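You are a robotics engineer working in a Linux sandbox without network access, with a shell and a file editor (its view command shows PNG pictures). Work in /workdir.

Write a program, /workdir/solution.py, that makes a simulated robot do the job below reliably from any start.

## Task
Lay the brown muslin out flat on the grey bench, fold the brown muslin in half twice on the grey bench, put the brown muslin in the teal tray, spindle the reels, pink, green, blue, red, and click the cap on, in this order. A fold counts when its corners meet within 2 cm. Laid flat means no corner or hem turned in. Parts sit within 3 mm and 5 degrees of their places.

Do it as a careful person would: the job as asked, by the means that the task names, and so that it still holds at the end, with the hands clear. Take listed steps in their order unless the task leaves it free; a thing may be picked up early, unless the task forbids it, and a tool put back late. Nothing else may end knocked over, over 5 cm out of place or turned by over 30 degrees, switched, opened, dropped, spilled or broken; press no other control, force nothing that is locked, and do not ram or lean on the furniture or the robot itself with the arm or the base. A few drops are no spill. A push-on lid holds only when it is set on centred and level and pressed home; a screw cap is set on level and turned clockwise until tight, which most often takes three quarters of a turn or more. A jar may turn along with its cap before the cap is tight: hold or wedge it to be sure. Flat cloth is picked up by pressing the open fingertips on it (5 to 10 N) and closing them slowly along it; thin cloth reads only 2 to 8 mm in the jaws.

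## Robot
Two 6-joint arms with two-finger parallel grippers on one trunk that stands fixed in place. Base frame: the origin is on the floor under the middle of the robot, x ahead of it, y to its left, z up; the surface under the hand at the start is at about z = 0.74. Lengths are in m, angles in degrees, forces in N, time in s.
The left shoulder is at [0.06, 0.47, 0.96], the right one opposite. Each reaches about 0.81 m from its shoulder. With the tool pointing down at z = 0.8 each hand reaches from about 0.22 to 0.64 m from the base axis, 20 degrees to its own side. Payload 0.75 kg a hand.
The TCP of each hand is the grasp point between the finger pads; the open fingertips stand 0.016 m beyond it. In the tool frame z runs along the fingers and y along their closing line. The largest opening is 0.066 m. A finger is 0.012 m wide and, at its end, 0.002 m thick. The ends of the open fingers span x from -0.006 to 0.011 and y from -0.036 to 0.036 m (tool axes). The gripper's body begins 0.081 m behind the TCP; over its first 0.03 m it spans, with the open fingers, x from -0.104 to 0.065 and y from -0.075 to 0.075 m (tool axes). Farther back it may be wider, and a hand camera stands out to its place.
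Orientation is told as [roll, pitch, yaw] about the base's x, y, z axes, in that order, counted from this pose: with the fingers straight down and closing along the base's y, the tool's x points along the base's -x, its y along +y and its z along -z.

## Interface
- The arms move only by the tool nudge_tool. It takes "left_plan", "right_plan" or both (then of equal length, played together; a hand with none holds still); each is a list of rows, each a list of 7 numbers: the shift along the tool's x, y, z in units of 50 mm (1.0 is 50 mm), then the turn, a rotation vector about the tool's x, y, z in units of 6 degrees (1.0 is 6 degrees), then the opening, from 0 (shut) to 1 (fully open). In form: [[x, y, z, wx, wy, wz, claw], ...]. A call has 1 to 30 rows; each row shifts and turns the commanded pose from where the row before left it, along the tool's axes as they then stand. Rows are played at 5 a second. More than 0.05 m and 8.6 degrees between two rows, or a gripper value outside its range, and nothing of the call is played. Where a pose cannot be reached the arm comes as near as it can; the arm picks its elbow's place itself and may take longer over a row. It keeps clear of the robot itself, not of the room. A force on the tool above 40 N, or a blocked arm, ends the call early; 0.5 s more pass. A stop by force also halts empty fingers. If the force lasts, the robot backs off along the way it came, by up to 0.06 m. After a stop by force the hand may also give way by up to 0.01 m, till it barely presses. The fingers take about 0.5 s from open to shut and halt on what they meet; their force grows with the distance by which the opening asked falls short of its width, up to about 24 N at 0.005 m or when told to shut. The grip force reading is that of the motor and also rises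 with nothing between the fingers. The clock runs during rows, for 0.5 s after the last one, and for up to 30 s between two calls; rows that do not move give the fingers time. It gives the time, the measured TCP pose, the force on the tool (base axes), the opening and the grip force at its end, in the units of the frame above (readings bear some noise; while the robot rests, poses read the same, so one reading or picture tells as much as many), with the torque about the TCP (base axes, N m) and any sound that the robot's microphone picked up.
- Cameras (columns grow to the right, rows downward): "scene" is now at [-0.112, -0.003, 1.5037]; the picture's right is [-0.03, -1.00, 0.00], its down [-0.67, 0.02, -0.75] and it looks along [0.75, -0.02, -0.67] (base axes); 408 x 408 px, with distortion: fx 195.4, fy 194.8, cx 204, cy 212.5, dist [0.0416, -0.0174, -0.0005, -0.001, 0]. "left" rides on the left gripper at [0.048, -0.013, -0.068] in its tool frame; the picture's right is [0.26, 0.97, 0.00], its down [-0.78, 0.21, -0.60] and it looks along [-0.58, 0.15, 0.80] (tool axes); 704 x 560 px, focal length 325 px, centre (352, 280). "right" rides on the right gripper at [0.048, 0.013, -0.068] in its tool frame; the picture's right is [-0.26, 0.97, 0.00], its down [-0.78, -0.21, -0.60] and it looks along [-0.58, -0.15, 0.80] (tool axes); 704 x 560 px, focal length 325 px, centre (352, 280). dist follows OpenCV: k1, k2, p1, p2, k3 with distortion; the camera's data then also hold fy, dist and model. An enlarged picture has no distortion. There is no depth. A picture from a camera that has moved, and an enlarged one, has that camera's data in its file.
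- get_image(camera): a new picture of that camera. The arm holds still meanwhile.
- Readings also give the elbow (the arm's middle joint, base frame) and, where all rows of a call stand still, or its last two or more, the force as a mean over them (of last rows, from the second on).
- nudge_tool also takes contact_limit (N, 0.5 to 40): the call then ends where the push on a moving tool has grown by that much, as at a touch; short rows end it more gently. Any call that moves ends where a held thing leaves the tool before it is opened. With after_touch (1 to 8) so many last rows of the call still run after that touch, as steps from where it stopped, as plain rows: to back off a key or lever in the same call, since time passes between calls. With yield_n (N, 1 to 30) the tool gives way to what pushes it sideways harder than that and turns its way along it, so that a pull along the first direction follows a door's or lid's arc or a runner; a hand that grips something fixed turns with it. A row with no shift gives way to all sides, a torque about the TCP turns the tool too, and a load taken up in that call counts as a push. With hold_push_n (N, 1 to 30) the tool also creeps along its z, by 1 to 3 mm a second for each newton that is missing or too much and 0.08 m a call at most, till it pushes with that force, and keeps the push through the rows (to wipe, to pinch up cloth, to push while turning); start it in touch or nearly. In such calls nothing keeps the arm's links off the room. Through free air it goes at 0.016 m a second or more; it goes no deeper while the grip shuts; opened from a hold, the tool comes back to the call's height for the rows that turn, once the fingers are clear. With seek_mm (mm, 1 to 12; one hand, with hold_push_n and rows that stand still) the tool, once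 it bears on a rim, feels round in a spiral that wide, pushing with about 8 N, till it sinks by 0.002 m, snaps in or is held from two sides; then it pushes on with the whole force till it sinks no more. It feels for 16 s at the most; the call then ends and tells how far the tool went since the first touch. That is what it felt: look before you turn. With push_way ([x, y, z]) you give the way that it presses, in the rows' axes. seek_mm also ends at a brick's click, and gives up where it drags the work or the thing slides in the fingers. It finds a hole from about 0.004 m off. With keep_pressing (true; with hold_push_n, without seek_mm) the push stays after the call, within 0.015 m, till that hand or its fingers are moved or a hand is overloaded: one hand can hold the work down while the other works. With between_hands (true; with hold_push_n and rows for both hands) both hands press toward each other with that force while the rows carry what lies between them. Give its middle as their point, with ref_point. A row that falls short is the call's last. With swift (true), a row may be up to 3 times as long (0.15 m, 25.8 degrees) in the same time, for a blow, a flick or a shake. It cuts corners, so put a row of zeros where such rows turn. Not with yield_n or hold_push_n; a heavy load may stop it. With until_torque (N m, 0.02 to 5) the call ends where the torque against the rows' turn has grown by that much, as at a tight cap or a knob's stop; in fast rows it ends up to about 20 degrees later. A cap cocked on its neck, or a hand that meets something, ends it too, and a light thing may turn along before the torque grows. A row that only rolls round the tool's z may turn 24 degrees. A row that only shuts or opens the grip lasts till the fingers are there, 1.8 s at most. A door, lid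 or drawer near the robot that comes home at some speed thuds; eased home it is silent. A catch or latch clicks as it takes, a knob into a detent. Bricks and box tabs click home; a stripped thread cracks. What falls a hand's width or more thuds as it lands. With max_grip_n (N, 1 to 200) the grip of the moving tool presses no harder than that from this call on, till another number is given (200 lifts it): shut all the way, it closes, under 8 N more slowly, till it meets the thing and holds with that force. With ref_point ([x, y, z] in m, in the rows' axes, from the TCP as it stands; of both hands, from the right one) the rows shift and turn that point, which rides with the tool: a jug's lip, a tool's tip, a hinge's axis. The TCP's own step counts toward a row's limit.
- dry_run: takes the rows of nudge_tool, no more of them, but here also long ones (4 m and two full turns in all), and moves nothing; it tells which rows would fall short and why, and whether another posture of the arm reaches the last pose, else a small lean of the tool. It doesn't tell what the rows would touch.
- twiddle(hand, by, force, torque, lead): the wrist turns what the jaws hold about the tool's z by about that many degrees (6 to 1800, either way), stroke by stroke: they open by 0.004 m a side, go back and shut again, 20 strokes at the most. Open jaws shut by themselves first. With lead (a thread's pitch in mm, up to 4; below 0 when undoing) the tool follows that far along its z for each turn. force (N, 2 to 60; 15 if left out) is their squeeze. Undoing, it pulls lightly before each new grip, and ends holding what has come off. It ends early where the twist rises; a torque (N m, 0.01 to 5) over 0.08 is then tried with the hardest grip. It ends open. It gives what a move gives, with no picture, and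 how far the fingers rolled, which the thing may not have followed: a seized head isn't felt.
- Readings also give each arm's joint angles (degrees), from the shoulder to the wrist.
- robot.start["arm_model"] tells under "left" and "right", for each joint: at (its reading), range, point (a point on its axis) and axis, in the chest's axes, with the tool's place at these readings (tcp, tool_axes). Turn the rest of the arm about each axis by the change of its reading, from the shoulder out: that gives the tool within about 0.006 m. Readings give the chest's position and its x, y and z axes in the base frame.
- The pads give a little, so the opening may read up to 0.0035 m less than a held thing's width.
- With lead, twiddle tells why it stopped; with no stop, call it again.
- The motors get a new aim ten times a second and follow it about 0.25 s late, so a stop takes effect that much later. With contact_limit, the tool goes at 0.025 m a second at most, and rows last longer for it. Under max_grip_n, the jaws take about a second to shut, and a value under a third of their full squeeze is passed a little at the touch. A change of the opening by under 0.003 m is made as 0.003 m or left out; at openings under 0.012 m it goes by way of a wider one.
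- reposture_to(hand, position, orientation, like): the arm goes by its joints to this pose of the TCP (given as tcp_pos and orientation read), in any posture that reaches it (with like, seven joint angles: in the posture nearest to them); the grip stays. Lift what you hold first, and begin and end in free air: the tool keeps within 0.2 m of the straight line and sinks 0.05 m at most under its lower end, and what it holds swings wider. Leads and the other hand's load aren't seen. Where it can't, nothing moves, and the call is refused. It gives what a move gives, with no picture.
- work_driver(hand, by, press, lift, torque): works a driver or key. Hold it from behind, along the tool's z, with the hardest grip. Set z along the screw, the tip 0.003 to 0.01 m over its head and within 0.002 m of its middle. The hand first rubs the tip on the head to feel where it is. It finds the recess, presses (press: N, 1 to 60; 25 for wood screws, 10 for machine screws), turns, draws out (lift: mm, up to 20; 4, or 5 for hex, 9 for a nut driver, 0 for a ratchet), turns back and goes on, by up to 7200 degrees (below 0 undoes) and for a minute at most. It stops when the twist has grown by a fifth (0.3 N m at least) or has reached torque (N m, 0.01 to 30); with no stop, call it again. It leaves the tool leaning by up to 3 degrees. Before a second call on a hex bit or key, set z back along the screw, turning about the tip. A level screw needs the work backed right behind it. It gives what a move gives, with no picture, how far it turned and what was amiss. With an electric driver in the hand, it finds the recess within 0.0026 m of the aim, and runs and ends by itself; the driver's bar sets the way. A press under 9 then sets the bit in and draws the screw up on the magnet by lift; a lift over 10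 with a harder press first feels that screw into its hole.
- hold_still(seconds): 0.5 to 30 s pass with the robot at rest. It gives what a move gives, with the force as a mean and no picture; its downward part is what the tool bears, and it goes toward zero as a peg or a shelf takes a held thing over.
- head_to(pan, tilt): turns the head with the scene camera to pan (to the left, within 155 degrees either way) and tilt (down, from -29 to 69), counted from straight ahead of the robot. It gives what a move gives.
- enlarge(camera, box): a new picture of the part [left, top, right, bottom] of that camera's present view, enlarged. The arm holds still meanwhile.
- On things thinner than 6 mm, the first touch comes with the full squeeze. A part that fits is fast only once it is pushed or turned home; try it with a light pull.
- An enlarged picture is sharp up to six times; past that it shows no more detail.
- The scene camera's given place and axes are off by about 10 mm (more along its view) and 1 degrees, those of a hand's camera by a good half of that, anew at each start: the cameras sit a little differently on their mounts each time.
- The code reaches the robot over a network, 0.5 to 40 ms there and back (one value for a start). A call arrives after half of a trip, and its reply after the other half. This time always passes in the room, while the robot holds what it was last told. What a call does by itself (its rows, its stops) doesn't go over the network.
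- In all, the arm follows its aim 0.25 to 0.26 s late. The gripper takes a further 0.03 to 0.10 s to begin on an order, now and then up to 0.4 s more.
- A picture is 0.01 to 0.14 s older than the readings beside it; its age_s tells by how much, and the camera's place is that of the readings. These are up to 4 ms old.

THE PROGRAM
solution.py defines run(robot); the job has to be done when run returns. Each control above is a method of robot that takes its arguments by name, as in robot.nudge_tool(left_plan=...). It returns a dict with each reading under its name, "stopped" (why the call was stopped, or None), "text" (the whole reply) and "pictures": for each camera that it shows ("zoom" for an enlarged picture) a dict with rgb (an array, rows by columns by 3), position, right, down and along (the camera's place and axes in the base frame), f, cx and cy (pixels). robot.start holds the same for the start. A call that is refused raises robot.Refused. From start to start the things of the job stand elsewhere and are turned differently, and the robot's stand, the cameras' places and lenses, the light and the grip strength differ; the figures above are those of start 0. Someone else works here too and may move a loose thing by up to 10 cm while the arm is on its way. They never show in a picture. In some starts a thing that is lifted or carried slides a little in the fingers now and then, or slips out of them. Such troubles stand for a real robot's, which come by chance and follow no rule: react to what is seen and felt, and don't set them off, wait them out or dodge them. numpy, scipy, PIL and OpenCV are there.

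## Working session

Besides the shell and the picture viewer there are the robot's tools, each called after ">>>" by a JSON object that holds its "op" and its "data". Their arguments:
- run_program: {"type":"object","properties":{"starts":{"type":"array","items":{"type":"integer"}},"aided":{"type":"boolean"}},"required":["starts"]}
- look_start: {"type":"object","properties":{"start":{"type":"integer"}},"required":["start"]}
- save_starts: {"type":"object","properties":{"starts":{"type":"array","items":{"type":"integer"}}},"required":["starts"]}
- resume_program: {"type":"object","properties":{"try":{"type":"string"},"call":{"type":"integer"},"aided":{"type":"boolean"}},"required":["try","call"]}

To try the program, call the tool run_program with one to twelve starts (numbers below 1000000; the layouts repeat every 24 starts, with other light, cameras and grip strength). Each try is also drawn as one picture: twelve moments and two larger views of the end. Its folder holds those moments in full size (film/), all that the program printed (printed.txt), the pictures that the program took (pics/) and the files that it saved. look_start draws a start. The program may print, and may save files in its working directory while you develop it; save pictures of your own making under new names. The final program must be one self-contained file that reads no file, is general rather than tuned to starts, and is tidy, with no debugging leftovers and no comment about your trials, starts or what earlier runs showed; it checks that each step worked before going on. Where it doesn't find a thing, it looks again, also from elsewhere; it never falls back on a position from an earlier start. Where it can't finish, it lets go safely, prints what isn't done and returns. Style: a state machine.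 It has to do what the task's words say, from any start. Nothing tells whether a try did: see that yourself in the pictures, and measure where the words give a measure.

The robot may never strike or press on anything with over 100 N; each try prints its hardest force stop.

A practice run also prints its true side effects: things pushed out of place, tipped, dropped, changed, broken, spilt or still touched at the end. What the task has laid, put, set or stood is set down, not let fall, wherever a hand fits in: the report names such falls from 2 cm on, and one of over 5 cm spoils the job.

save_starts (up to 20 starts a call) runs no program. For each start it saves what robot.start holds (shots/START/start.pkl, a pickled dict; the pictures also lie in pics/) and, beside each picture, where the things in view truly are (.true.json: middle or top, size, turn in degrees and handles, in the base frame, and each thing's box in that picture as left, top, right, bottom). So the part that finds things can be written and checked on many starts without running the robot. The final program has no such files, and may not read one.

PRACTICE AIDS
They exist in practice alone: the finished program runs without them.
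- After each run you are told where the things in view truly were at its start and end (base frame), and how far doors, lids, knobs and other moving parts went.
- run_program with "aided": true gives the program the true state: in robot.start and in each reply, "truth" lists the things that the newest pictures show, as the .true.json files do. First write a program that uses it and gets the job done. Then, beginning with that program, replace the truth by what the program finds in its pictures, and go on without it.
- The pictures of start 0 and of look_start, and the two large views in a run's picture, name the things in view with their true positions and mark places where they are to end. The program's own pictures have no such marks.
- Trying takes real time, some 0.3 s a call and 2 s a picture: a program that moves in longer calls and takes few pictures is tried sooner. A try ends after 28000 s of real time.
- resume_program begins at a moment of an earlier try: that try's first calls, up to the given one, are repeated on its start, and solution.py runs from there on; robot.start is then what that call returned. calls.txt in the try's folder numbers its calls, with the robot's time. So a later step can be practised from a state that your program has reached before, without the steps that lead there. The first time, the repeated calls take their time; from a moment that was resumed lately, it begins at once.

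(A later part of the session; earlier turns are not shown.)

```bash
cd /workdir; cat src/c_vision.py src/e_handling.py
```

```text
# ---------------------------------------------------------------- seeing

# Hue range (degrees), saturation range and least brightness, relative to the grey of the bench.
COLOURS = {"pink": (-28, -1, 0.17, 0.45, 0.55), "red": (-4, 14, 0.46, 0.85, 0.3), "green": (72, 125, 0.15, 0.6, 0.3),
           "blue": (204, 232, 0.19, 0.6, 0.3), "teal": (165, 203, 0.13, 0.75, 0.15), "brown": (19, 42, 0.27, 0.85, 0.1),
           "board": (-60, 24, 0.035, 0.17, 0.5)}


def sample(image, uv):
    """Bilinear values of the image at the pixels."""
    uv = np.asarray(uv, np.float32)
    flat = uv.reshape(len(uv), -1, 2)
    values = cv2.remap(image, flat[..., 0], flat[..., 1], cv2.INTER_LINEAR, borderMode=cv2.BORDER_REPLICATE)
    return values.reshape(uv.shape[:-1] + image.shape[2:])


def bench_grey(view):
    """The colour that the grey bench has in this picture."""
    grid = np.stack(np.meshgrid(np.arange(0.3, 0.9, 0.01), np.arange(-0.6, 0.5, 0.01)), -1).reshape(-1, 2)
    points = at_height(grid, BENCH_Z)
    colours = sample(view.rgb, view.project(points[view.sees(points)])[:, None])[:, 0].astype(float)
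    low, high = np.percentile(colours.min(1), [55, 90])
    return np.median(colours[(colours.min(1) >= low) & (colours.min(1) <= high)], 0)


def hsv_of(rgb, grey):
    return cv2.cvtColor(cv2.GaussianBlur(rgb.astype(np.float32), (0, 0), 0.7) / np.float32(grey), cv2.COLOR_RGB2HSV)


def colour_mask(hsv, name):
    low, high, pale, rich, dark = COLOURS[name]
    return (((hsv[..., 0] - low) % 360 <= high - low) & (hsv[..., 1] >= pale) & (hsv[..., 1] <= rich)
            & (hsv[..., 2] >= dark)).astype(np.uint8)


def disc(radius):
    return cv2.getStructuringElement(cv2.MORPH_ELLIPSE, (2 * radius + 1,) * 2)


def opened(mask, radius):
    return cv2.morphologyEx(mask, cv2.MORPH_OPEN, disc(radius))


def closed(mask, radius):
    return cv2.morphologyEx(mask, cv2.MORPH_CLOSE, disc(radius))


def blobs(mask, least=1):
    """The connected parts of a mask as (mask, area, centre), largest first."""
    count, labels, stats, centres = cv2.connectedComponentsWithStats(mask)
    order = sorted(range(1, count), key=lambda k: -stats[k, cv2.CC_STAT_AREA])[:12]
    return [((labels == k).astype(np.uint8), stats[k, cv2.CC_STAT_AREA], centres[k])
            for k in order if stats[k, cv2.CC_STAT_AREA] >= least]


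def outline(mask):
    return max(cv2.findContours(mask, cv2.RETR_EXTERNAL, cv2.CHAIN_APPROX_NONE)[0], key=len)[:, 0]


def filled(mask, contour):
    return cv2.fillPoly(np.zeros_like(mask), [np.round(contour).astype(np.int32)], 1)


def find_edges(view, points, tangents, reach, hidden=None, image=None, falling=None):
    """Look across the projected model edges for the nearest strong step in colour.

    Where falling is set, only a step down toward the tangent's right (seen from above) counts.
    Gives the pixels found, the unit normals there, and which of the points found one."""
    image = np.log(view.rgb.astype(np.float32) + 15) if image is None else image[..., None]
    uv = view.project(points)
    along = unit(view.project(points + 0.001 * tangents) - uv)
    normal = perp(along)
    steps = np.arange(-reach - 1, reach + 1.01, 0.5)
    line = uv[:, None] + steps[None, :, None] * normal[:, None]
    profile = sum(sample(image, line + k * along[:, None]) for k in range(-2, 3)) / 5
    profile = (profile[:, :-2] + 2 * profile[:, 1:-1] + profile[:, 2:]) / 4
    change = profile[:, 2:] - profile[:, :-2]
    strength = np.linalg.norm(change, axis=-1)
    steps = steps[2:-2]
    peaks = np.zeros_like(strength, bool)
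    peaks[:, 1:-1] = (strength[:, 1:-1] >= strength[:, :-2]) & (strength[:, 1:-1] > strength[:, 2:])
    if falling is not None:
        peaks &= (change.sum(-1) < 0) | ~falling[:, None]
    best = np.clip(np.argmax(peaks * np.sqrt(strength) * np.exp(-0.7 * (steps / reach) ** 2), 1), 1, len(steps) - 2)
    before, peak, after = (strength[np.arange(len(uv)), best + k] for k in (-1, 0, 1))
    shift = steps[best] + 0.5 * np.clip((before - after) / np.minimum(2 * (before - 2 * peak + after), -1e-9), -1, 1)
    pixels = uv + shift[:, None] * normal
    found = view.sees(points, 4) & (peak > 0.035) & peaks.any(1)
    if hidden is not None:
        found &= sample(hidden, pixels[:, None] + [[-3], [0], [3]] * normal[:, None]).max(1) == 0
    return pixels, normal, found


def faces(view, points, tangents):
    """Whether the camera stands on the outer side of these edges, which run anticlockwise."""
    return np.sum((points - view.place)[:, :2] * perp(tangents[:, :2]), 1) > 0


def tealness(view):
    levels = np.log(view.rgb.astype(np.float32) + 15)
    return 2 * (levels[..., 1] + levels[..., 2]) - 4 * levels[..., 0]


def polygon_edges(corners, z, count, inset=0.012):
    """Points along the sides of a level polygon, and the sides' directions there."""
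    points, tangents = [], []
    for a, b in zip(corners, np.roll(corners, -1, 0)):
        way = unit(b - a)
        points.append(np.linspace(a + inset * way, b - inset * way, count))
        tangents.append(np.tile(way, (count, 1)))
    return at_height(np.concatenate(points), z), at_height(np.concatenate(tangents), 0.0)


def circle_edges(centre, normal, radius, count):
    angles = np.linspace(0, 2 * np.pi, count, endpoint=False)
    spokes = at_height(np.stack([np.cos(angles), np.sin(angles)], -1), 0.0) @ turn_onto(UP, normal).T
    return centre + radius * spokes, np.cross(normal, spokes)


class Chart:
    """A level grid laid over a part of the bench: columns run along x, rows along y."""

    def __init__(self, low, high, cell):
        self.low, self.cell = np.asarray(low, float), cell
        self.shape = tuple(np.ceil((np.asarray(high) - self.low) / cell).astype(int)[::-1] + 1)

    def to_bench(self, cells):
        return self.low + np.asarray(cells, float) * self.cell

    def to_cells(self, xy):
        return (np.asarray(xy, float)[..., :2] - self.low) / self.cell

    def points(self, z):
        return at_height(self.to_bench(np.stack(np.meshgrid(*map(np.arange, self.shape[::-1])), -1)), z)

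    def draw(self, view, image, z):
        """The image of that view as seen from straight above, true at the height z."""
        points = self.points(z)
        top = sample(image, view.project(points))
        top[~view.sees(points, 0)] = 0
        return top


def best_rectangle(chart, score, size, yaws, allowed=True):
    """Middle and yaw of the rectangle of that size that gathers the most score inside and the least around it."""
    best, half = (-np.inf, None), int(np.ceil((norm(size) / 2 + 0.03) / chart.cell))
    for yaw in yaws:
        inside, around = (cv2.fillPoly(np.zeros((2 * half + 1,) * 2, np.float32), [np.round(
            rectangle((half, half), (size + grow) / chart.cell, yaw)).astype(np.int32)], 1) for grow in (0, 0.03))
        fit = np.where(allowed, cv2.filter2D(np.float32(score), -1, 2 * inside - around, borderType=0), -np.inf)
        if fit.max() > best[0]:
            best = fit.max(), np.r_[chart.to_bench(np.unravel_index(fit.argmax(), fit.shape)[::-1]), yaw]
    return best[1]


def guess_tray(view):
    """Middle and yaw of the tray, roughly."""
    chart = Chart((0.15, -0.2), (0.9, 0.8), 0.004)
    hsv = chart.draw(view, hsv_of(view.rgb, bench_grey(view)), BENCH_Z + TRAY_HEIGHT)
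    teal = colour_mask(hsv, "teal")
    if teal.sum() * chart.cell ** 2 < 0.15 * TRAY_SIZE ** 2:
        raise Trouble("the tray is not in sight")
    grey = (hsv[..., 2] > 0.6) & (hsv[..., 1] < 0.1)
    return best_rectangle(chart, teal - 1.0 * grey, np.full(2, TRAY_SIZE), np.arange(-45, 45, 2.0))


def tray_edges(tray):
    return polygon_edges(rectangle(tray[:2], np.full(2, TRAY_SIZE), tray[2]), BENCH_Z + TRAY_HEIGHT, 10, 0.025)


def find_reel_hole(view, hsv, name, near=None, within=None):
    """The pixel of the hole in the top of the reel of that colour, or None."""
    for mask, area, centre in blobs(closed(opened(colour_mask(hsv, name), 1), 1), 30):
        spot = view.on_level(centre, BOARD_Z + REEL_HEIGHT) if near is None else near
        if view.ray(centre)[2] > -0.1 and near is None:
            continue
        radius = REEL_RADIUS[name] * view.focal[0] / view.depth(spot)
        if not 0.3 < area / (np.pi * radius ** 2) < 2.6 or (near is None and not on_bench(spot)):
            continue
        if near is not None and norm(view.project(near) - centre) > within * radius / REEL_RADIUS[name]:
            continue
        body = cv2.erode(filled(mask, outline(mask)), disc(1))
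        face = np.percentile(hsv[..., 2][mask > 0], 70)
        for hole, size, middle in blobs(body & (hsv[..., 2] < 0.55 * face), 3):
            ring = (cv2.dilate(hole, disc(max(3, int(radius / 5)))) > 0) & (cv2.dilate(hole, disc(2)) == 0)
            if 0.005 < size / (np.pi * radius ** 2) < 0.1 and np.mean(hsv[..., 2][ring] > 0.75 * face) > 0.9:
                rows, columns = np.nonzero(cv2.dilate(hole, disc(2)))
                weight = np.clip(0.85 - hsv[rows, columns, 2] / face, 0, 0.35)
                return np.array([columns @ weight, rows @ weight]) / weight.sum()
    return None


def guess_reels(view):
    """Where the reels lie, roughly, by their colours."""
    hsv, places = hsv_of(view.rgb, bench_grey(view)), {}
    for name, radius in REEL_RADIUS.items():
        for _, area, centre in blobs(closed(opened(colour_mask(hsv, name), 1), 1), 12):
            spot = view.on_level(centre, BOARD_Z + REEL_HEIGHT / 2)
            if on_bench(spot) and 0.3 < area / (np.pi * (radius * view.focal[0] / view.depth(spot)) ** 2) < 2.6:
                places.setdefault(name, spot)
    return places


def on_bench(point):
    """Whether a point lies on the part of the bench where the things of the job can be."""
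    return 0.18 < point[0] < 0.85 and -0.65 < point[1] < 0.65


def guess_spindle(view, board):
    """Where the spindle stands, roughly: its foot is the dark disc on the board."""
    chart = Chart(board[:2] - 0.22, board[:2] + 0.22, 0.002)
    hsv = chart.draw(view, hsv_of(view.rgb, bench_grey(view)), BOARD_Z + 0.008)
    on_board = filled(np.zeros(chart.shape, np.uint8), chart.to_cells(rectangle(board[:2], BOARD_SIZE, board[2])))
    dark = ((hsv[..., 2] < 0.5) & (hsv[..., 1] < 0.25)).astype(np.float32) * on_board
    foot = disc(round(SPINDLE_FOOT_RADIUS / chart.cell)).astype(np.float32)
    fit = cv2.filter2D(dark, -1, foot / foot.sum(), borderType=0)
    if fit.max() < 0.3:
        raise Trouble("the spindle is not in sight")
    return chart.to_bench(np.unravel_index(fit.argmax(), fit.shape)[::-1])


def fit_line(points):
    """A point on the line through the points, and its direction from the first toward the last."""
    way = np.linalg.svd(points - points.mean(0), full_matrices=False)[2][0]
    return points.mean(0), way * np.sign(way @ (points[-1] - points[0]))


def meeting_point(first, second):
    (a, u), (b, v) = first, second
    return a + u * ((b - a) @ perp(v)) / (u @ perp(v) + 1e-9)


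Tip = namedtuple("Tip", "index point inward angle crooked blunt corner")


class Sheet:
    """The outline of the muslin on the bench, as one picture shows it."""

    STEP = 0.002

    def __init__(self, view, chart, near, least):
        self.view, self.chart = view, chart
        hsv = chart.draw(view, hsv_of(view.rgb, view.grey), BENCH_Z + 0.002)
        parts = blobs(closed(opened(colour_mask(hsv, "brown"), 1), 2), least / chart.cell ** 2)
        parts = [part for part in parts if np.median(hsv[..., 1][part[0] > 0]) < 0.64]
        if not parts:
            raise Trouble("the muslin is not in sight")
        mask = min(parts, key=lambda part: norm(chart.to_bench(part[2]) - near[:2]) / np.sqrt(part[1]))[0]
        self.mask = filled(mask, outline(mask))
        self.share = self.mask.sum() * (chart.cell / CLOTH_SIDE) ** 2
        self.middle = chart.to_bench(np.argwhere(self.mask).mean(0)[::-1])
        self.depth = cv2.distanceTransform(np.pad(self.mask, 1), cv2.DIST_L2, 5) * chart.cell
        edge = chart.to_bench(outline(self.mask)[::-1])
        edge = sum(np.roll(edge, k, 0) for k in (-1, 0, 1)) / 3
        run = np.r_[0, np.cumsum(np.linalg.norm(np.diff(edge, axis=0), axis=1))]
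        self.edge = np.stack([np.interp(np.arange(0, run[-1], self.STEP), run, edge[:, k]) for k in (0, 1)], -1)

    def inside(self, points):
        """How far inside the outline the points lie; 0 outside."""
        return sample(self.depth, self.chart.to_cells(points).reshape(len(points), -1, 2) + 1).reshape(points.shape[:-1])

    def arc(self, first, last):
        """The outline between two of its points, anticlockwise."""
        return self.edge[np.arange(first, first + (last - first) % len(self.edge) + 1) % len(self.edge)]

    def tip_at(self, index, span=0.05):
        """The shape of the outline round one of its points; blunt is how far it falls short of a sharp corner."""
        count = round(span / self.STEP)
        sides = self.arc(index + count // 5, index + count), self.arc(index - count, index - count // 5)[::-1]
        lines = [fit_line(side) for side in sides]
        corner = meeting_point(*lines)
        crooked = max(np.abs((side - point) @ perp(way)).max() for side, (point, way) in zip(sides, lines))
        inward = unit(perp(lines[0][1] - lines[1][1]))
        return Tip(index, self.edge[index], inward, (heading(lines[1][1]) - heading(lines[0][1])) % 360, crooked,
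                   np.linalg.norm(self.edge - corner, axis=1).min(), corner)

    def tip_toward(self, degrees):
        return self.tip_at(int(np.argmax(self.edge @ toward(degrees))))

    def tips(self, span=0.04):
        """The places where the outline juts out."""
        count = round(span / self.STEP)
        ahead, behind = (unit(np.roll(self.edge, k, 0) - self.edge) for k in (-count, count))
        angles = np.degrees(np.arctan2(np.sum(perp(ahead) * behind, 1), np.sum(ahead * behind, 1))) % 360
        sharpest = np.min([np.roll(angles, k) for k in range(-count // 2, count // 2 + 1)], 0)
        return [self.tip_at(i, 1.25 * span) for i in np.nonzero((angles < 145) & (angles <= sharpest))[0]]

    def corners(self):
        """The near right, far right, far left and near left corner of a roughly rectangular outline."""
        yaw = wrap(cv2.minAreaRect(np.float32(self.edge))[2], 90)
        return [self.tip_toward(yaw + way) for way in (-135, -45, 45, 135)]

    def pinch_spot(self, target, yaw, opening, margin=0.005):
        """The spot nearest to the target where both open fingertips stand on the cloth, or None."""
        spots = target + np.stack(np.meshgrid(*[np.arange(-0.08, 0.08, 0.002)] * 2), -1).reshape(-1, 2)
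        pads = [a * FINGERTIP_HALF_WIDTH * toward(yaw) + b * (opening / 2 + 0.001) * perp(toward(yaw))
                for a in (1, -1) for b in (1, 0, -1)]
        spots = spots[np.min([self.inside(spots + pad) for pad in pads], 0) >= margin]
        return spots[np.argmin(np.linalg.norm(spots - target, axis=1))] if len(spots) else None

    def straddle_spot(self, tip, yaw, opening, bite):
        """The spot where the open fingertips stand on the bench with a tip between them, or None.

        bite is how far a square corner would stick out beyond the fingers."""
        inward = toward(yaw) * np.sign(toward(yaw) @ tip.inward)
        along, across = np.arange(-0.012, 0.05, 0.001), np.arange(-0.042, 0.042, 0.001)
        cloth = self.inside(tip.point + along[:, None, None] * inward + across[:, None] * perp(inward)) > self.chart.cell / 2
        row = int(np.searchsorted(np.cumsum(cloth.sum(1)) * 1e-6, bite ** 2))
        if not 12 < row < 46:
            return None
        taken, band = across[cloth[row]], across[cloth[row - 6:row + 7].any(0)]
        spare = (opening - np.ptp(band)) / 2 - 0.003
        if spare < 0:
            return None
        middle = (band[0] + band[-1]) / 2
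        return tip.point + along[row] * inward + np.clip(taken.mean(), middle - spare / 2, middle + spare / 2) * perp(inward)


def corner_doubt(tip):
    """Near 0 for a tip that looks like a square corner lying flat."""
    return min(abs(tip.angle - 90) / 25, 2.0) + min(tip.crooked / 0.004, 1.5) + min(tip.blunt / 0.008, 1.5)


def is_square(tip):
    return abs(tip.angle - 90) < 17 and tip.crooked < 0.004 and tip.blunt < 0.008


# ---------------------------------------------------------------- moves that several steps share

PARKED = {"left": (np.array([0.31, 0.50, 1.04]), pointing(0)), "right": (np.array([0.36, -0.42, 1.02]), pointing(0))}


def reachable_pose(rig, hand, tip, axes):
    """The pose with the fingertips at tip, leaned from these axes as far as the arm needs, its body clear of the bench."""
    leaned = rig.arms[hand].leaned_to_reach(np.asarray(tip, float), axes)
    if leaned is None:
        raise Trouble(f"the {hand} hand cannot reach {np.round(tip, 2)}")
    place, _ = tip_pose(tip, leaned)
    return place + UP * max(0.008 - clearance(hand, (place, leaned), 0.0, ()), 0.0), leaned


def travel(rig, goals, height, **options):
    """Go up to that height, across, and down to the goals."""
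    routes = {}
    for hand, (place, axes) in goals.items():
        here, now = rig.pose(hand)
        routes[hand] = [reachable_pose(rig, hand, at_height(p + a @ FINGERTIP, max(height, (p + a @ FINGERTIP)[2])), a)
                        for p, a in ((here, now), (place, axes))] + [(place, axes)]
    stopped = rig.follow(routes, **options)
    if stopped or any(norm(rig.pose(hand)[0] - place) > 0.025 for hand, (place, _) in goals.items()):
        raise Trouble(f"a hand did not get to its goal ({stopped or 'fell short'})")


def park(rig, hands=HANDS):
    away = [h for h in hands if norm(rig.pose(h)[0] - PARKED[h][0]) > 0.03]
    if away:
        travel(rig, {h: PARKED[h] for h in away}, 0.93, step=0.045)


def pushing_down(rig, hand, force):
    return {"hold_push_n": force, "push_way": [float(x) for x in -rig.pose(hand)[1][2]]}


def slide_tray(rig, tray, goals):
    """Take the tray by its left wall and slide it through the goals (x, y, yaw)."""
    def grip(pose, z):
        outward = perp(toward(pose[2]))
        return tip_pose(at_height(pose[:2] + outward * (TRAY_SIZE / 2 - 0.003), z), pointing(pose[2]))

    low = BENCH_Z + 0.017
    travel(rig, {"left": grip(tray, low + 0.035)}, 0.88, opening={"left": 0.028})
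    rig.move({"left": grip(tray, low + 0.03)}, within=0.002)
    stopped = rig.move({"left": grip(tray, low)}, step=0.015)
    rig.set_jaws({"left": 0.0}, rows=2)
    log('  tray gripped', st(rig, 'left'))  #D
    held = not stopped and 0.002 < rig.opening("left") < 0.009
    if held:
        rig.follow({"left": [grip(goal, low) for goal in goals]}, step=0.018)
        rig.move({"left": grip(goals[-1], low)}, step=0.015)
    rig.set_jaws({"left": 0.022})
    place, axes = rig.pose("left")
    rig.move({"left": (place + 0.06 * UP, axes)})
    if not held:
        raise Trouble("the fingers missed the tray's wall")
```

```bash
cd /workdir; cat src/g_muslin.py src/y_job.py
```

```text
# ---------------------------------------------------------------- the muslin

Grip = namedtuple("Grip", "cost target spot axes opening straddles")

STRADDLE_OPENING, STRADDLE_PRESS, BITE = 0.064, 5.0, 0.017
PINCH_OPENING, PINCH_PRESS = 0.032, 7.0
HEM_SPAN = 0.316        # between the fingertips, when they hold a hem taut by its corners
FOLD_LIFT, FOLD_DRAG = 0.2, 0.215       # held at that height, the cloth ends that far ahead
SPRING = 0.063          # folded over and let go, a corner springs that far past the fingertips
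# Distance still to go and height of a hand that lays a hanging cloth out behind it, in cloth lengths.
LAY_ROUTE = ((1.15, 1.06), (1.15, 0.92), (0.8, 0.85), (0.57, 0.64), (0.36, 0.43), (0.18, 0.22), (0.06, 0.1), (0.0, 0.055))
# Share of the way and height of a hand that folds the cloth over and draws it taut.
FOLD_ROUTE = ((0.2, 0.14), (0.45, 0.08), (0.7, 0.04), (0.88, 0.026), (1.0, 0.02))


def bench_pose(spot, axes, rise=0.0):
    """The pose with the fingertips that far above the spot."""
    return tip_pose(at_height(spot, BENCH_Z + 0.002 + rise + FINGERTIP_HALF_WIDTH * abs(axes[2, 0])), axes)


class Muslin:
    """Spreading, folding and carrying the muslin on the free part of the bench."""

    def __init__(self, rig, front, right, posts):
        self.rig, self.front, self.right, self.posts = rig, front, right, posts
        self.place = np.array([front + 0.032, max(right + 0.02, -0.04)])    # of the near right corner, laid flat
        self.near = np.array([front + 0.2, right + 0.15])
        self.laid_by_hem = False
        self.chance = np.random.default_rng(0)

    # -- looking

    def see(self):
        zone = at_height(rectangle((self.front + 0.21, self.right + 0.2), (0.46, 0.6), 0.0), BENCH_Z)
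        sheet = Sheet(self.rig.scene_view(zone), Chart((self.front - 0.002, -0.45), (0.95, 0.7), 0.0015), self.near, 0.004)
        self.near = sheet.middle
        snap(self.rig, sheet)  #D
        return sheet

    def see_close(self, hand, spot):
        low = np.maximum(spot - 0.075, [self.front, -np.inf])
        view = self.rig.look(hand)
        save(f'h{self.rig.ncall:03d}', view)  #D
        return Sheet(view, Chart(low, spot + 0.075, 0.0007), spot, 0.0006)

    @staticmethod
    def is_flat(sheet):
        tips = sheet.corners()
        sides = [norm(a.corner - b.corner) for a, b in zip(tips, tips[1:] + tips[:1])]
        return all(map(is_square, tips)) and min(sides) > CLOTH_SIDE - 0.017 and sheet.share > 0.94

    def lies_ready(self, sheet):
        """Whether the cloth lies flat, and where both hands can fold it."""
        right, _, _, left = (tip.corner for tip in sheet.corners())
        return (self.is_flat(sheet) and abs(right[1] - self.place[1]) < 0.04 and abs(heading(left - right) - 90) < 8
                and self.front + 0.017 < min(left[0], right[0]) < self.front + 0.1)

    # -- taking hold

    def fits(self, hand, spot, axes, opening):
        fingers = spot + np.outer((1, -1), opening / 2 * axes[:2, 1])
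        return (fingers[:, 0].min() > self.front + 0.002 and fingers[:, 1].min() > self.right - 0.065
                and clearance(hand, bench_pose(spot, axes), opening, self.posts) > 0.006)

    @staticmethod
    def straddles(sheet, tip, yaw, bite):
        """Spots and openings for a grip across the tip, the best first."""
        ways = ((sheet.straddle_spot(tip, yaw, opening, share * bite), opening)
                for share in (1.0, 0.85, 0.7) for opening in (STRADDLE_OPENING, 0.054))
        return ((spot, opening) for spot, opening in ways if spot is not None)

    def plan_grip(self, hand, sheet, target, tip=None):
        """The best way for that hand to take the cloth at the target, or None; across the tip, if there is one."""
        arm, options = self.rig.arms[hand], []
        ahead = arm.heading_to(target)
        for yaw in ahead + np.arange(-110, 111, 10):
            askew = abs(wrap(yaw - heading(tip.inward), 180)) if tip else 0.0
            strain = askew / 40 + abs(yaw - ahead) / 150
            if tip and askew < 35:
                options += [(strain + rank / 5, yaw, spot, opening, True)
                            for rank, (spot, opening) in enumerate(self.straddles(sheet, tip, yaw, BITE))]
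            spot = sheet.pinch_spot(target, yaw, PINCH_OPENING)
            if spot is not None:
                options.append((strain + 100 * norm(spot - target), yaw, spot, PINCH_OPENING, False))
        best = None
        for cost, yaw, spot, opening, straddles in sorted(options, key=lambda option: option[0]):
            if best and cost >= best.cost:
                break
            axes = arm.level_grip(at_height(spot, BENCH_Z), yaw)
            if axes is not None and self.fits(hand, spot, axes, opening):
                grip = Grip(cost + (lean_of(axes) / 25) ** 2, target, spot, axes, opening, straddles)
                best = grip if best is None or grip.cost < best.cost else best
        return best

    def corner_grip(self, hand, tip, lean=0.0):
        """The grip straight across a square corner, leaning at least that far."""
        arm = self.rig.arms[hand]
        spot = tip.corner + BITE * tip.inward
        yaw = arm.heading_to(spot) + wrap(heading(tip.inward) - arm.heading_to(spot), 180)
        axes = arm.level_grip(at_height(spot, BENCH_Z), yaw)
        if axes is None:
            raise Trouble(f"a corner is out of the {hand} hand's reach")
        return Grip(0.0, tip.point, spot, pointing(yaw, max(lean, lean_of(axes))), STRADDLE_OPENING, True)

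    def hover(self, grips):
        travel(self.rig, {h: bench_pose(g.spot, g.axes, 0.05) for h, g in grips.items()}, 0.88,
               opening={h: STRADDLE_OPENING for h in grips}, step=0.045)

    def aim(self, hand, grip, bite, exactly):
        """The grip as the hand's own camera sees it from just above."""
        sheet, yaw = self.see_close(hand, grip.spot), yaw_of(grip.axes)
        tips = [tip for tip in sheet.tips(0.024) if grip.straddles and norm(tip.point - grip.target) < 0.03]
        for tip in sorted(tips, key=lambda tip: norm(tip.point - grip.target)):
            for spot, opening in self.straddles(sheet, tip, yaw, bite):
                if self.fits(hand, spot, grip.axes, opening):
                    return grip._replace(target=tip.point, spot=spot, opening=opening)
        spot = None if exactly else sheet.pinch_spot(grip.spot, yaw, PINCH_OPENING)
        if spot is None or norm(spot - grip.spot) > 0.035 or not self.fits(hand, spot, grip.axes, PINCH_OPENING):
            raise Trouble("the muslin is not where it was seen")
        return grip._replace(spot=spot, opening=PINCH_OPENING, straddles=False)

    def holds(self, hand):
        return self.rig.jaws[hand] == 0 and self.rig.opening(hand) > 0.0005

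    def take(self, hand, grip, bite=BITE, exactly=False):
        """From just above, press the open fingertips down and shut them slowly; gives the grip as it was made."""
        rig = self.rig
        for _ in range(3):
            grip = self.aim(hand, grip, bite, exactly)
            opening, press = grip.opening, STRADDLE_PRESS if grip.straddles else PINCH_PRESS
            down = bench_pose(grip.spot, grip.axes)
            rig.move({hand: bench_pose(grip.spot, grip.axes, 0.015)}, within=0.002, opening={hand: opening})
            if norm(rig.pose(hand)[0] - down[0]) > 0.025:
                raise Trouble("a hand did not get down to the muslin")
            rig.follow({hand: [down, rig.arms[hand].pressing_pose(*down, -0.7 * press * UP)]}, step=0.008, pressing=True)
            rig.set_jaws({hand: opening}, rows=2, **pushing_down(rig, hand, press))
            log('  pressed', grip.straddles, f3(grip.spot), 'yaw', round(yaw_of(grip.axes)), st(rig, hand))  #D
            if rig.set_jaws({hand: 0.0}, rows=8, **pushing_down(rig, hand, press)):
                rig.set_jaws({hand: 0.0})
            rig.follow({hand: [down, bench_pose(grip.spot, grip.axes, 0.015)]}, step=0.012)
            log('  shut', st(rig, hand))  #D
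            if self.holds(hand):
                return grip
            rig.move({hand: bench_pose(grip.spot, grip.axes, 0.05)}, opening={hand: STRADDLE_OPENING})
        raise Trouble("the fingers did not catch the muslin")

    # -- carrying

    def carry(self, routes, step=0.03):
        """Take the cloth through waypoints (tip, axes), the hands leaning as far as their arms need."""
        rig = self.rig
        poses = {h: [reachable_pose(rig, h, tip, axes) for tip, axes in route] for h, route in routes.items()}
        if rig.follow(poses, step=step) or not all(self.holds(hand) for hand in routes):
            raise Trouble("the muslin slipped out of the fingers")

    def glide(self, goals, step=0.035):
        """Carry the cloth straight to each hand's (tip, axes)."""
        rig, routes = self.rig, {}
        shares = np.linspace(0, 1, 2 + int(max(norm(tip - rig.tip(h)) for h, (tip, _) in goals.items()) / 0.07))[1:]
        for hand, (tip, axes) in goals.items():
            here, now, last = rig.tip(hand), rig.pose(hand)[1], reachable_pose(rig, hand, tip, axes)[1]
            routes[hand] = [(here + t * (tip - here), now @ turn(t * rotvec_of(now.T @ last))) for t in shares]
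        self.carry(routes, step)

    def stretch(self, most):
        """Move the hands apart until the cloth holds them back; tells how far apart they keep it taut."""
        rig, gain = self.rig, 0.016
        while True:
            apart = rig.tip("left") - rig.tip("right")
            if norm(apart) > most - 0.008:
                return min(norm(apart), most)
            self.carry({h: [(rig.tip(h) + SIDE[h] * 0.008 * unit(apart), rig.pose(h)[1])] for h in HANDS})
            gain, last = norm(rig.tip("left") - rig.tip("right")) - norm(apart), gain
            log('   stretch', f3(norm(apart) + gain), f3(gain), f3(rig.force('right')[1] - rig.force('left')[1], 1))  #D
            if gain + last < 0.02:
                return norm(apart) - 0.004

    def lay(self, ends, axes, way, length, room=1.15):
        """Lay the hanging cloth out behind the hands as they go that way to their ends, over room lengths at most."""
        routes = {h: [(end + at_height(-min(back, room) * length * way, up * length), axes[h]) for back, up in LAY_ROUTE]
                  for h, end in ends.items()}
        self.glide({h: route[0] for h, route in routes.items()})
        self.carry({h: route[1:] for h, route in routes.items()}, step=0.022)

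    def release(self, hands):
        """Open the hands where they are and take them away."""
        rig = self.rig
        rig.set_jaws({h: 0.04 for h in hands}, rows=2)
        rig.follow({h: [reachable_pose(rig, h, rig.tip(h) + 0.05 * UP, rig.pose(h)[1])] for h in hands}, step=0.02)
        park(rig)

    def put_down(self):
        """Lower whatever the hands still hold of the cloth onto the free part of the bench, and let go."""
        rig = self.rig
        holding = [h for h in HANDS if self.holds(h)]
        if holding:
            inward = np.mean([np.clip(rig.tip(h)[:2], self.place + 0.08, self.place + (0.16, 0.2)) - rig.tip(h)[:2]
                              for h in holding], 0) * (len(holding) == 1 or np.array([1, 0]))
            rig.follow({h: [reachable_pose(rig, h, at_height(rig.tip(h)[:2] + inward, z), pointing(yaw_of(rig.pose(h)[1])))
                            for z in (rig.tip(h)[2], BENCH_Z + 0.04)] for h in holding})
            self.release(holding)

    # -- spreading

    def open_further(self, sheet):
        """One step toward flat: lay the cloth out by a hem if one shows, else open it crosswise."""
        hem = self.plan_hem(sheet) if sheet.share > (0.7 if self.laid_by_hem else 0.3) else None
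        self.laid_by_hem = False
        if hem:
            self.lay_by_hem(sheet, *hem)
            self.laid_by_hem = True
        else:
            self.open_crosswise(self.lift_by_a_corner(sheet))

    def lift_by_a_corner(self, sheet):
        choices = [(grip.cost / 3 + corner_doubt(tip) / 2 - 25 * norm(tip.point - sheet.middle) + self.chance.random(), hand, grip)
                   for tip in sheet.tips() for hand in HANDS for grip in [self.plan_grip(hand, sheet, tip.point, tip)] if grip]
        if not choices:
            raise Trouble("no part of the muslin is within reach")
        _, hand, grip = min(choices, key=lambda choice: choice[0])
        self.hover({hand: grip})
        self.take(hand, grip)
        axes = pointing(self.rig.arms[hand].heading_to(sheet.middle))
        self.glide({hand: (at_height((self.rig.tip(hand)[:2] + sheet.middle) / 2, BENCH_Z + 0.2), axes)})
        self.glide({hand: (at_height(self.place + (0.1, 0.11), BENCH_Z + 0.47), axes)})
        return hand

    def open_crosswise(self, hand):
        """One hand holds the cloth by a corner. The other takes it beside the opposite one, and both lay it out."""
        rig, other = self.rig, OTHER[hand]
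        first, last = ((self.front + 0.08, 0.21), (self.front + 0.2, self.right + 0.02)) if hand == "right" else (
            (self.front + 0.1, self.right + 0.05), (self.front + 0.2, self.right + 0.42))
        first, last = np.array(first), np.array(last)
        axes = pointing(rig.arms[hand].heading_to((first + last) / 2))
        route = [(at_height(first + t * (last - first), BENCH_Z + up), axes)
                 for t, up in ((0, 0.46), (0.15, 0.42), (0.4, 0.33), (0.65, 0.24), (0.85, 0.17), (1, 0.13))]
        self.glide({hand: route[0]})
        self.carry({hand: route[1:]}, step=0.025)
        sheet = self.see()
        end = sheet.tip_toward(heading(first - last)).index
        beside = [sheet.edge[(end + k * round(0.06 / sheet.STEP)) % len(sheet.edge)] for k in (1, -1)]
        grips = [grip for point in beside for grip in [self.plan_grip(other, sheet, point)] if grip]
        if not grips:
            raise Trouble("the trailing end of the muslin is out of reach")
        grip = min(grips, key=lambda grip: grip.cost)
        self.hover({other: grip})
        self.take(other, grip)
        apart = np.clip(norm(rig.tip("left") - rig.tip("right")) - 0.02, 0.22, 0.4)
        axes = {h: pointing(-SIDE[h] * 35) for h in HANDS}
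        self.glide({h: (np.array([self.front + 0.08, self.right + 0.22 + SIDE[h] * apart / 2, BENCH_Z + 0.3]), axes[h])
                    for h in HANDS})
        apart = self.stretch(0.43)
        self.lay({h: np.array([self.front + 0.29, self.right + 0.02 + apart * (h == "left"), BENCH_Z]) for h in HANDS},
                 axes, toward(0), 0.24)
        self.release(HANDS)

    def plan_hem(self, sheet):
        """Both hands' tips and grips for the pair of tips that looks most like the ends of a hem, or None."""
        choices, grips = [], {}
        for a, b in itertools.permutations(sheet.tips(), 2):
            length = norm(b.point - a.point)
            bow = np.abs((sheet.arc(a.index, b.index) - a.point) @ perp(unit(b.point - a.point))).max()
            if 0.26 < length < 0.365 and bow < 0.04:
                tips = dict(zip(("right", "left"), sorted((a, b), key=lambda tip: tip.point[1])))
                for hand, tip in tips.items():
                    if (hand, tip.index) not in grips:
                        grips[hand, tip.index] = self.plan_grip(hand, sheet, tip.point, tip)
                pair = {hand: grips[hand, tip.index] for hand, tip in tips.items()}
                if all(pair.values()):
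                    doubt = abs(length - 0.338) / 0.02 + bow / 0.012 + corner_doubt(a) + corner_doubt(b)
                    choices.append((doubt + sum(grip.cost for grip in pair.values()) / 4 + self.chance.random(), tips, pair))
                log('  hem', f3(a.point), f3(b.point), f3(choices[-1][0], 1) if all(pair.values()) else None)  #D
        return min(choices, key=lambda choice: choice[0])[1:] if choices else None

    def lay_by_hem(self, sheet, tips, grips):
        """Lift the cloth by the ends of a hem and lay it out, so that its good corners come to lie near the robot."""
        rig, hem = self.rig, tips["left"].point - tips["right"].point
        self.hover(grips)
        grips = {h: self.take(h, grips[h]) for h in HANDS}
        held_well = (sheet.share > 0.7 and norm(tips["left"].corner - tips["right"].corner) > CLOTH_SIDE - 0.02
                     and all(is_square(tips[h]) and grips[h].straddles for h in HANDS)
                     and (sheet.middle - tips["right"].point) @ toward(0) > 0.1 and abs(heading(hem) - 90) < 35)
        inset = np.mean([abs((g.spot - tips["right"].point) @ perp(unit(hem))) for g in grips.values()])
        length = CLOTH_SIDE - 0.007 - np.clip(inset, 0.01, 0.04)
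        axes = {h: pointing(np.clip(wrap(yaw_of(g.axes) + 90 - heading(hem)), -70, 70)) for h, g in grips.items()}
        span = grips["left"].spot - grips["right"].spot
        apart, centre = min(norm(span) - 0.02, HEM_SPAN), grips["right"].spot + span / 2
        middle = self.place[1] + CLOTH_SIDE / 2 - 0.02 * (not held_well)
        self.glide({h: (at_height(centre + SIDE[h] * apart / 2 * unit(span) + 0.4 * (sheet.middle - centre), BENCH_Z + 0.15),
                        grips[h].axes) for h in HANDS})
        self.glide({h: (np.array([self.front + 0.17, middle + SIDE[h] * apart / 2, BENCH_Z + 0.37]), axes[h]) for h in HANDS})
        apart = HEM_SPAN if held_well else self.stretch(HEM_SPAN)
        log('  lay', 'fine' if held_well else 'rough', f3(length), f3(apart))  #D
        x = self.place[0] + (CLOTH_SIDE - length - 0.005 if held_well else length)
        ends = {h: np.array([x, middle + SIDE[h] * apart / 2, BENCH_Z]) for h in HANDS}
        if not held_well:
            self.lay(ends, axes, toward(0), length, (x - self.front) / length)
            return self.release(HANDS)
        room = next((room for room in np.arange(1.15, 1.0, -0.025) if rig.arms["right"].leaned_to_reach(
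            ends["right"] + length * np.array([room, 0, LAY_ROUTE[0][1]]), axes["right"], 78) is not None), 1.0)
        for _ in range(3):
            self.lay(ends, axes, toward(180), length, room)
            sheet = self.see()
            if all(is_square(sheet.tip_toward(way)) and sheet.tip_toward(way).corner[0] > x + length - 0.02 for way in (-45, 45)):
                break
        return self.release(HANDS)

    # -- folding

    def fold_over(self, grips, lifted, find_corners):
        """Lift an end of the cloth to those places, then lay it over so that it springs onto the corners found."""
        rig = self.rig
        self.hover(grips)
        grips = {h: self.take(h, grip, exactly=True) for h, grip in grips.items()}
        self.glide({h: (at_height(lifted[h], BENCH_Z + FOLD_LIFT), grips[h].axes) for h in HANDS}, step=0.022)
        corners = find_corners(self.see())
        across = unit(corners["left"] - corners["right"])
        way = perp(across) * np.sign(perp(across) @ (corners["left"] - lifted["left"]))
        routes = {}
        for hand in HANDS:
            here, goal = rig.tip(hand)[:2], corners[hand] - SPRING * way - SIDE[hand] * 0.018 * across
            routes[hand] = [(at_height(here + t * (goal - here), BENCH_Z + up), grips[hand].axes) for t, up in FOLD_ROUTE]
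        log('  lower corners', f3(corners['left']), f3(corners['right']), 'lifted', f3(rig.tip('left')), f3(rig.tip('right')))  #D
        self.carry(routes, step=0.018)
        log('  over', f3(rig.tip('left')), f3(rig.tip('right')))  #D
        [save(f'o{rig.ncall:03d}{h}', rig.look(h)) for h in HANDS]  #D
        self.see()  #D
        self.release(HANDS)
        return corners

    def fold_once(self, sheet):
        """Near hem onto far hem."""
        near_right, far_right, far_left, near_left = sheet.corners()
        length = norm(far_left.corner - far_right.corner)
        middle = (near_left.corner[1] + near_right.corner[1]) / 2
        middle += np.clip(self.place[1] + CLOTH_SIDE / 2 - middle, -0.05, 0.05)
        lifted = {h: np.array([self.front - 0.012, middle + SIDE[h] * HEM_SPAN / 2]) for h in HANDS}

        def far_corners(sheet):
            left = self.corner_near(sheet, lifted["left"] + (FOLD_DRAG, 0.018))
            hem = sheet.arc(left.index - round(0.22 / sheet.STEP), left.index - round(0.02 / sheet.STEP))[::-1]
            hem = hem[np.abs(hem[:, 0] - left.corner[0]) < 0.035]
            return {"left": left.corner, "right": left.corner + length * fit_line(hem)[1]}

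        return self.fold_over({"left": self.corner_grip("left", near_left), "right": self.corner_grip("right", near_right)},
                              lifted, far_corners)

    def fold_twice(self, sheet):
        """Right end onto left end: the left hand has the two corners, the right hand the end of the crease."""
        near_right, far_right, _, _ = sheet.corners()
        grips = {"left": self.corner_grip("left", far_right), "right": self.corner_grip("right", near_right, lean=30)}
        y = self.place[1] - 0.02
        lifted = {h: np.array([grip.spot[0] - SIDE[h] * 0.004, y]) for h, grip in grips.items()}
        return self.fold_over(grips, lifted, lambda sheet: {
            h: self.corner_near(sheet, lifted[h] + (SIDE[h] * 0.018, FOLD_DRAG)).corner for h in HANDS})

    @staticmethod
    def corner_near(sheet, point):
        tip = min(sheet.tips(), key=lambda tip: norm(tip.point - point), default=None)
        if tip is None or norm(tip.point - point) > 0.06:
            raise Trouble("the corner to fold onto is not in sight")
        return tip

    def lay_in_tray(self, sheet, tray):
        """Take all four corners in one grip and lay the folded cloth in along the tray's diagonal."""
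        rig, grip = self.rig, self.corner_grip("left", sheet.corners()[2])
        self.hover({"left": grip})
        self.take("left", grip, bite=0.021, exactly=True)
        way, length = toward(tray[2] + 45), 0.225
        axes = pointing(heading(way))
        self.glide({"left": (at_height((grip.spot + sheet.middle) / 2, BENCH_Z + 0.12), axes)}, step=0.025)
        self.glide({"left": (at_height(sheet.middle, BENCH_Z + 0.3), axes)}, step=0.025)
        end = at_height(tray[:2] + 0.102 * way, BENCH_Z + TRAY_FLOOR + 0.005)
        self.glide({"left": (end + at_height(-length * way, 0.29), axes)})
        save(f'p{rig.ncall:03d}', rig.scene_view(rig.tip('left') - [0, 0, 0.12], 0.2))  #D
        self.lay({"left": end}, {"left": axes}, way, length, 1.0)
        self.release(["left"])


# ---------------------------------------------------------------- the job

class Job:
    """The state machine. Each state does one step, checks it, and names the state that follows."""

    # State: how often it may be entered, and the state that follows trouble in it.
    STATES = {"survey": (3, "survey"), "move_tray_aside": (4, "move_tray_aside"), "spread": (24, "spread"),
              "fold_once": (8, "spread"), "fold_twice": (8, "spread"), "stow": (6, "spread"),
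              "move_tray_back": (4, "move_tray_back")}

    def __init__(self, robot):
        self.rig = Rig(robot)
        self.state, self.visits = "survey", dict.fromkeys(self.STATES, 0)
        self.muslin = self.tray = self.tray_home = self.tray_aside = None

    def step(self):
        state = self.state
        self.visits[state] += 1
        try:
            self.state = getattr(self, state)()
        except Trouble as trouble:
            log('TROUBLE', state, trouble)  #D
            self.state = self.STATES[state][1]
            self.recover()

    def recover(self):
        if self.muslin:
            self.muslin.put_down()
        park(self.rig)

    def survey(self):
        rig = self.rig
        rig.call("head_to", pan=0, tilt=48)
        rig.move(PARKED, opening={h: FULL_OPENING for h in HANDS})
        rig.scene = View(rig.call("get_image", camera="scene")["pictures"]["scene"])
        survey = Survey(rig)
        survey.take_pictures()
        agreement = survey.solve()
        log(agreement, survey.board, survey.tray, survey.bench)  #D
        rig.scene = rig.scene.moved(rig.scene.place + rig.scene_error[:3], turn(rig.scene_error[3:]) @ rig.scene.axes)
        self.board, self.holes = survey.board, survey.holes
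        rig.board = survey.board  #D
        front, right = survey.bench[0], survey.board[1] + 0.17
        self.spindle = guess_spindle(survey.shots[1]["view"], survey.board)
        posts = [(*self.spindle, 0.008, BOARD_Z + SPINDLE_HEIGHT), (*self.spindle, SPINDLE_FOOT_RADIUS, BOARD_Z + 0.013)]
        posts += [(*hole[:2], REEL_RADIUS[name] + 0.003, BOARD_Z + 0.029) for name, hole in survey.holes.items()]
        self.muslin = Muslin(rig, front, right, posts)
        self.tray_home = np.r_[survey.tray[:2], wrap(survey.tray[2], 90)]
        self.tray, self.tray_aside = self.tray_home, np.array([front + 0.135, right + 0.67, 0.0])
        return "move_tray_aside"

    def tray_route(self):
        home, aside = self.tray_home, self.tray_aside
        return [home, np.array([aside[0] + 0.005, home[1] + 0.03, home[2] / 2]), np.array([aside[0], home[1] + 0.08, 0.0]), aside]

    def move_tray_aside(self):
        slide_tray(self.rig, self.tray, self.tray_route()[1:])
        park(self.rig)
        self.tray = self.tray_aside
        return "spread"

    def spread(self):
        sheet = self.muslin.see()
        if self.muslin.lies_ready(sheet):
            return "fold_once"
        self.muslin.open_further(sheet)
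        return "spread"

    def fold_once(self):
        self.muslin.fold_once(self.muslin.see())
        return "fold_twice"

    def fold_twice(self):
        self.muslin.fold_twice(self.muslin.see())
        return "stow"

    def stow(self):
        self.muslin.lay_in_tray(self.muslin.see(), self.tray)
        save('tray1', self.rig.scene_view(at_height(self.tray[:2], BENCH_Z), 0.18)); log('in tray', f3(tcorners(self.rig)))  #D
        return "move_tray_back"

    def move_tray_back(self):
        slide_tray(self.rig, self.tray, self.tray_route()[-2::-1])
        park(self.rig)
        save('tray2', self.rig.scene_view(at_height(self.tray_home[:2], BENCH_Z), 0.18)); log('home', f3(tcorners(self.rig)))  #D
        return "done"
```

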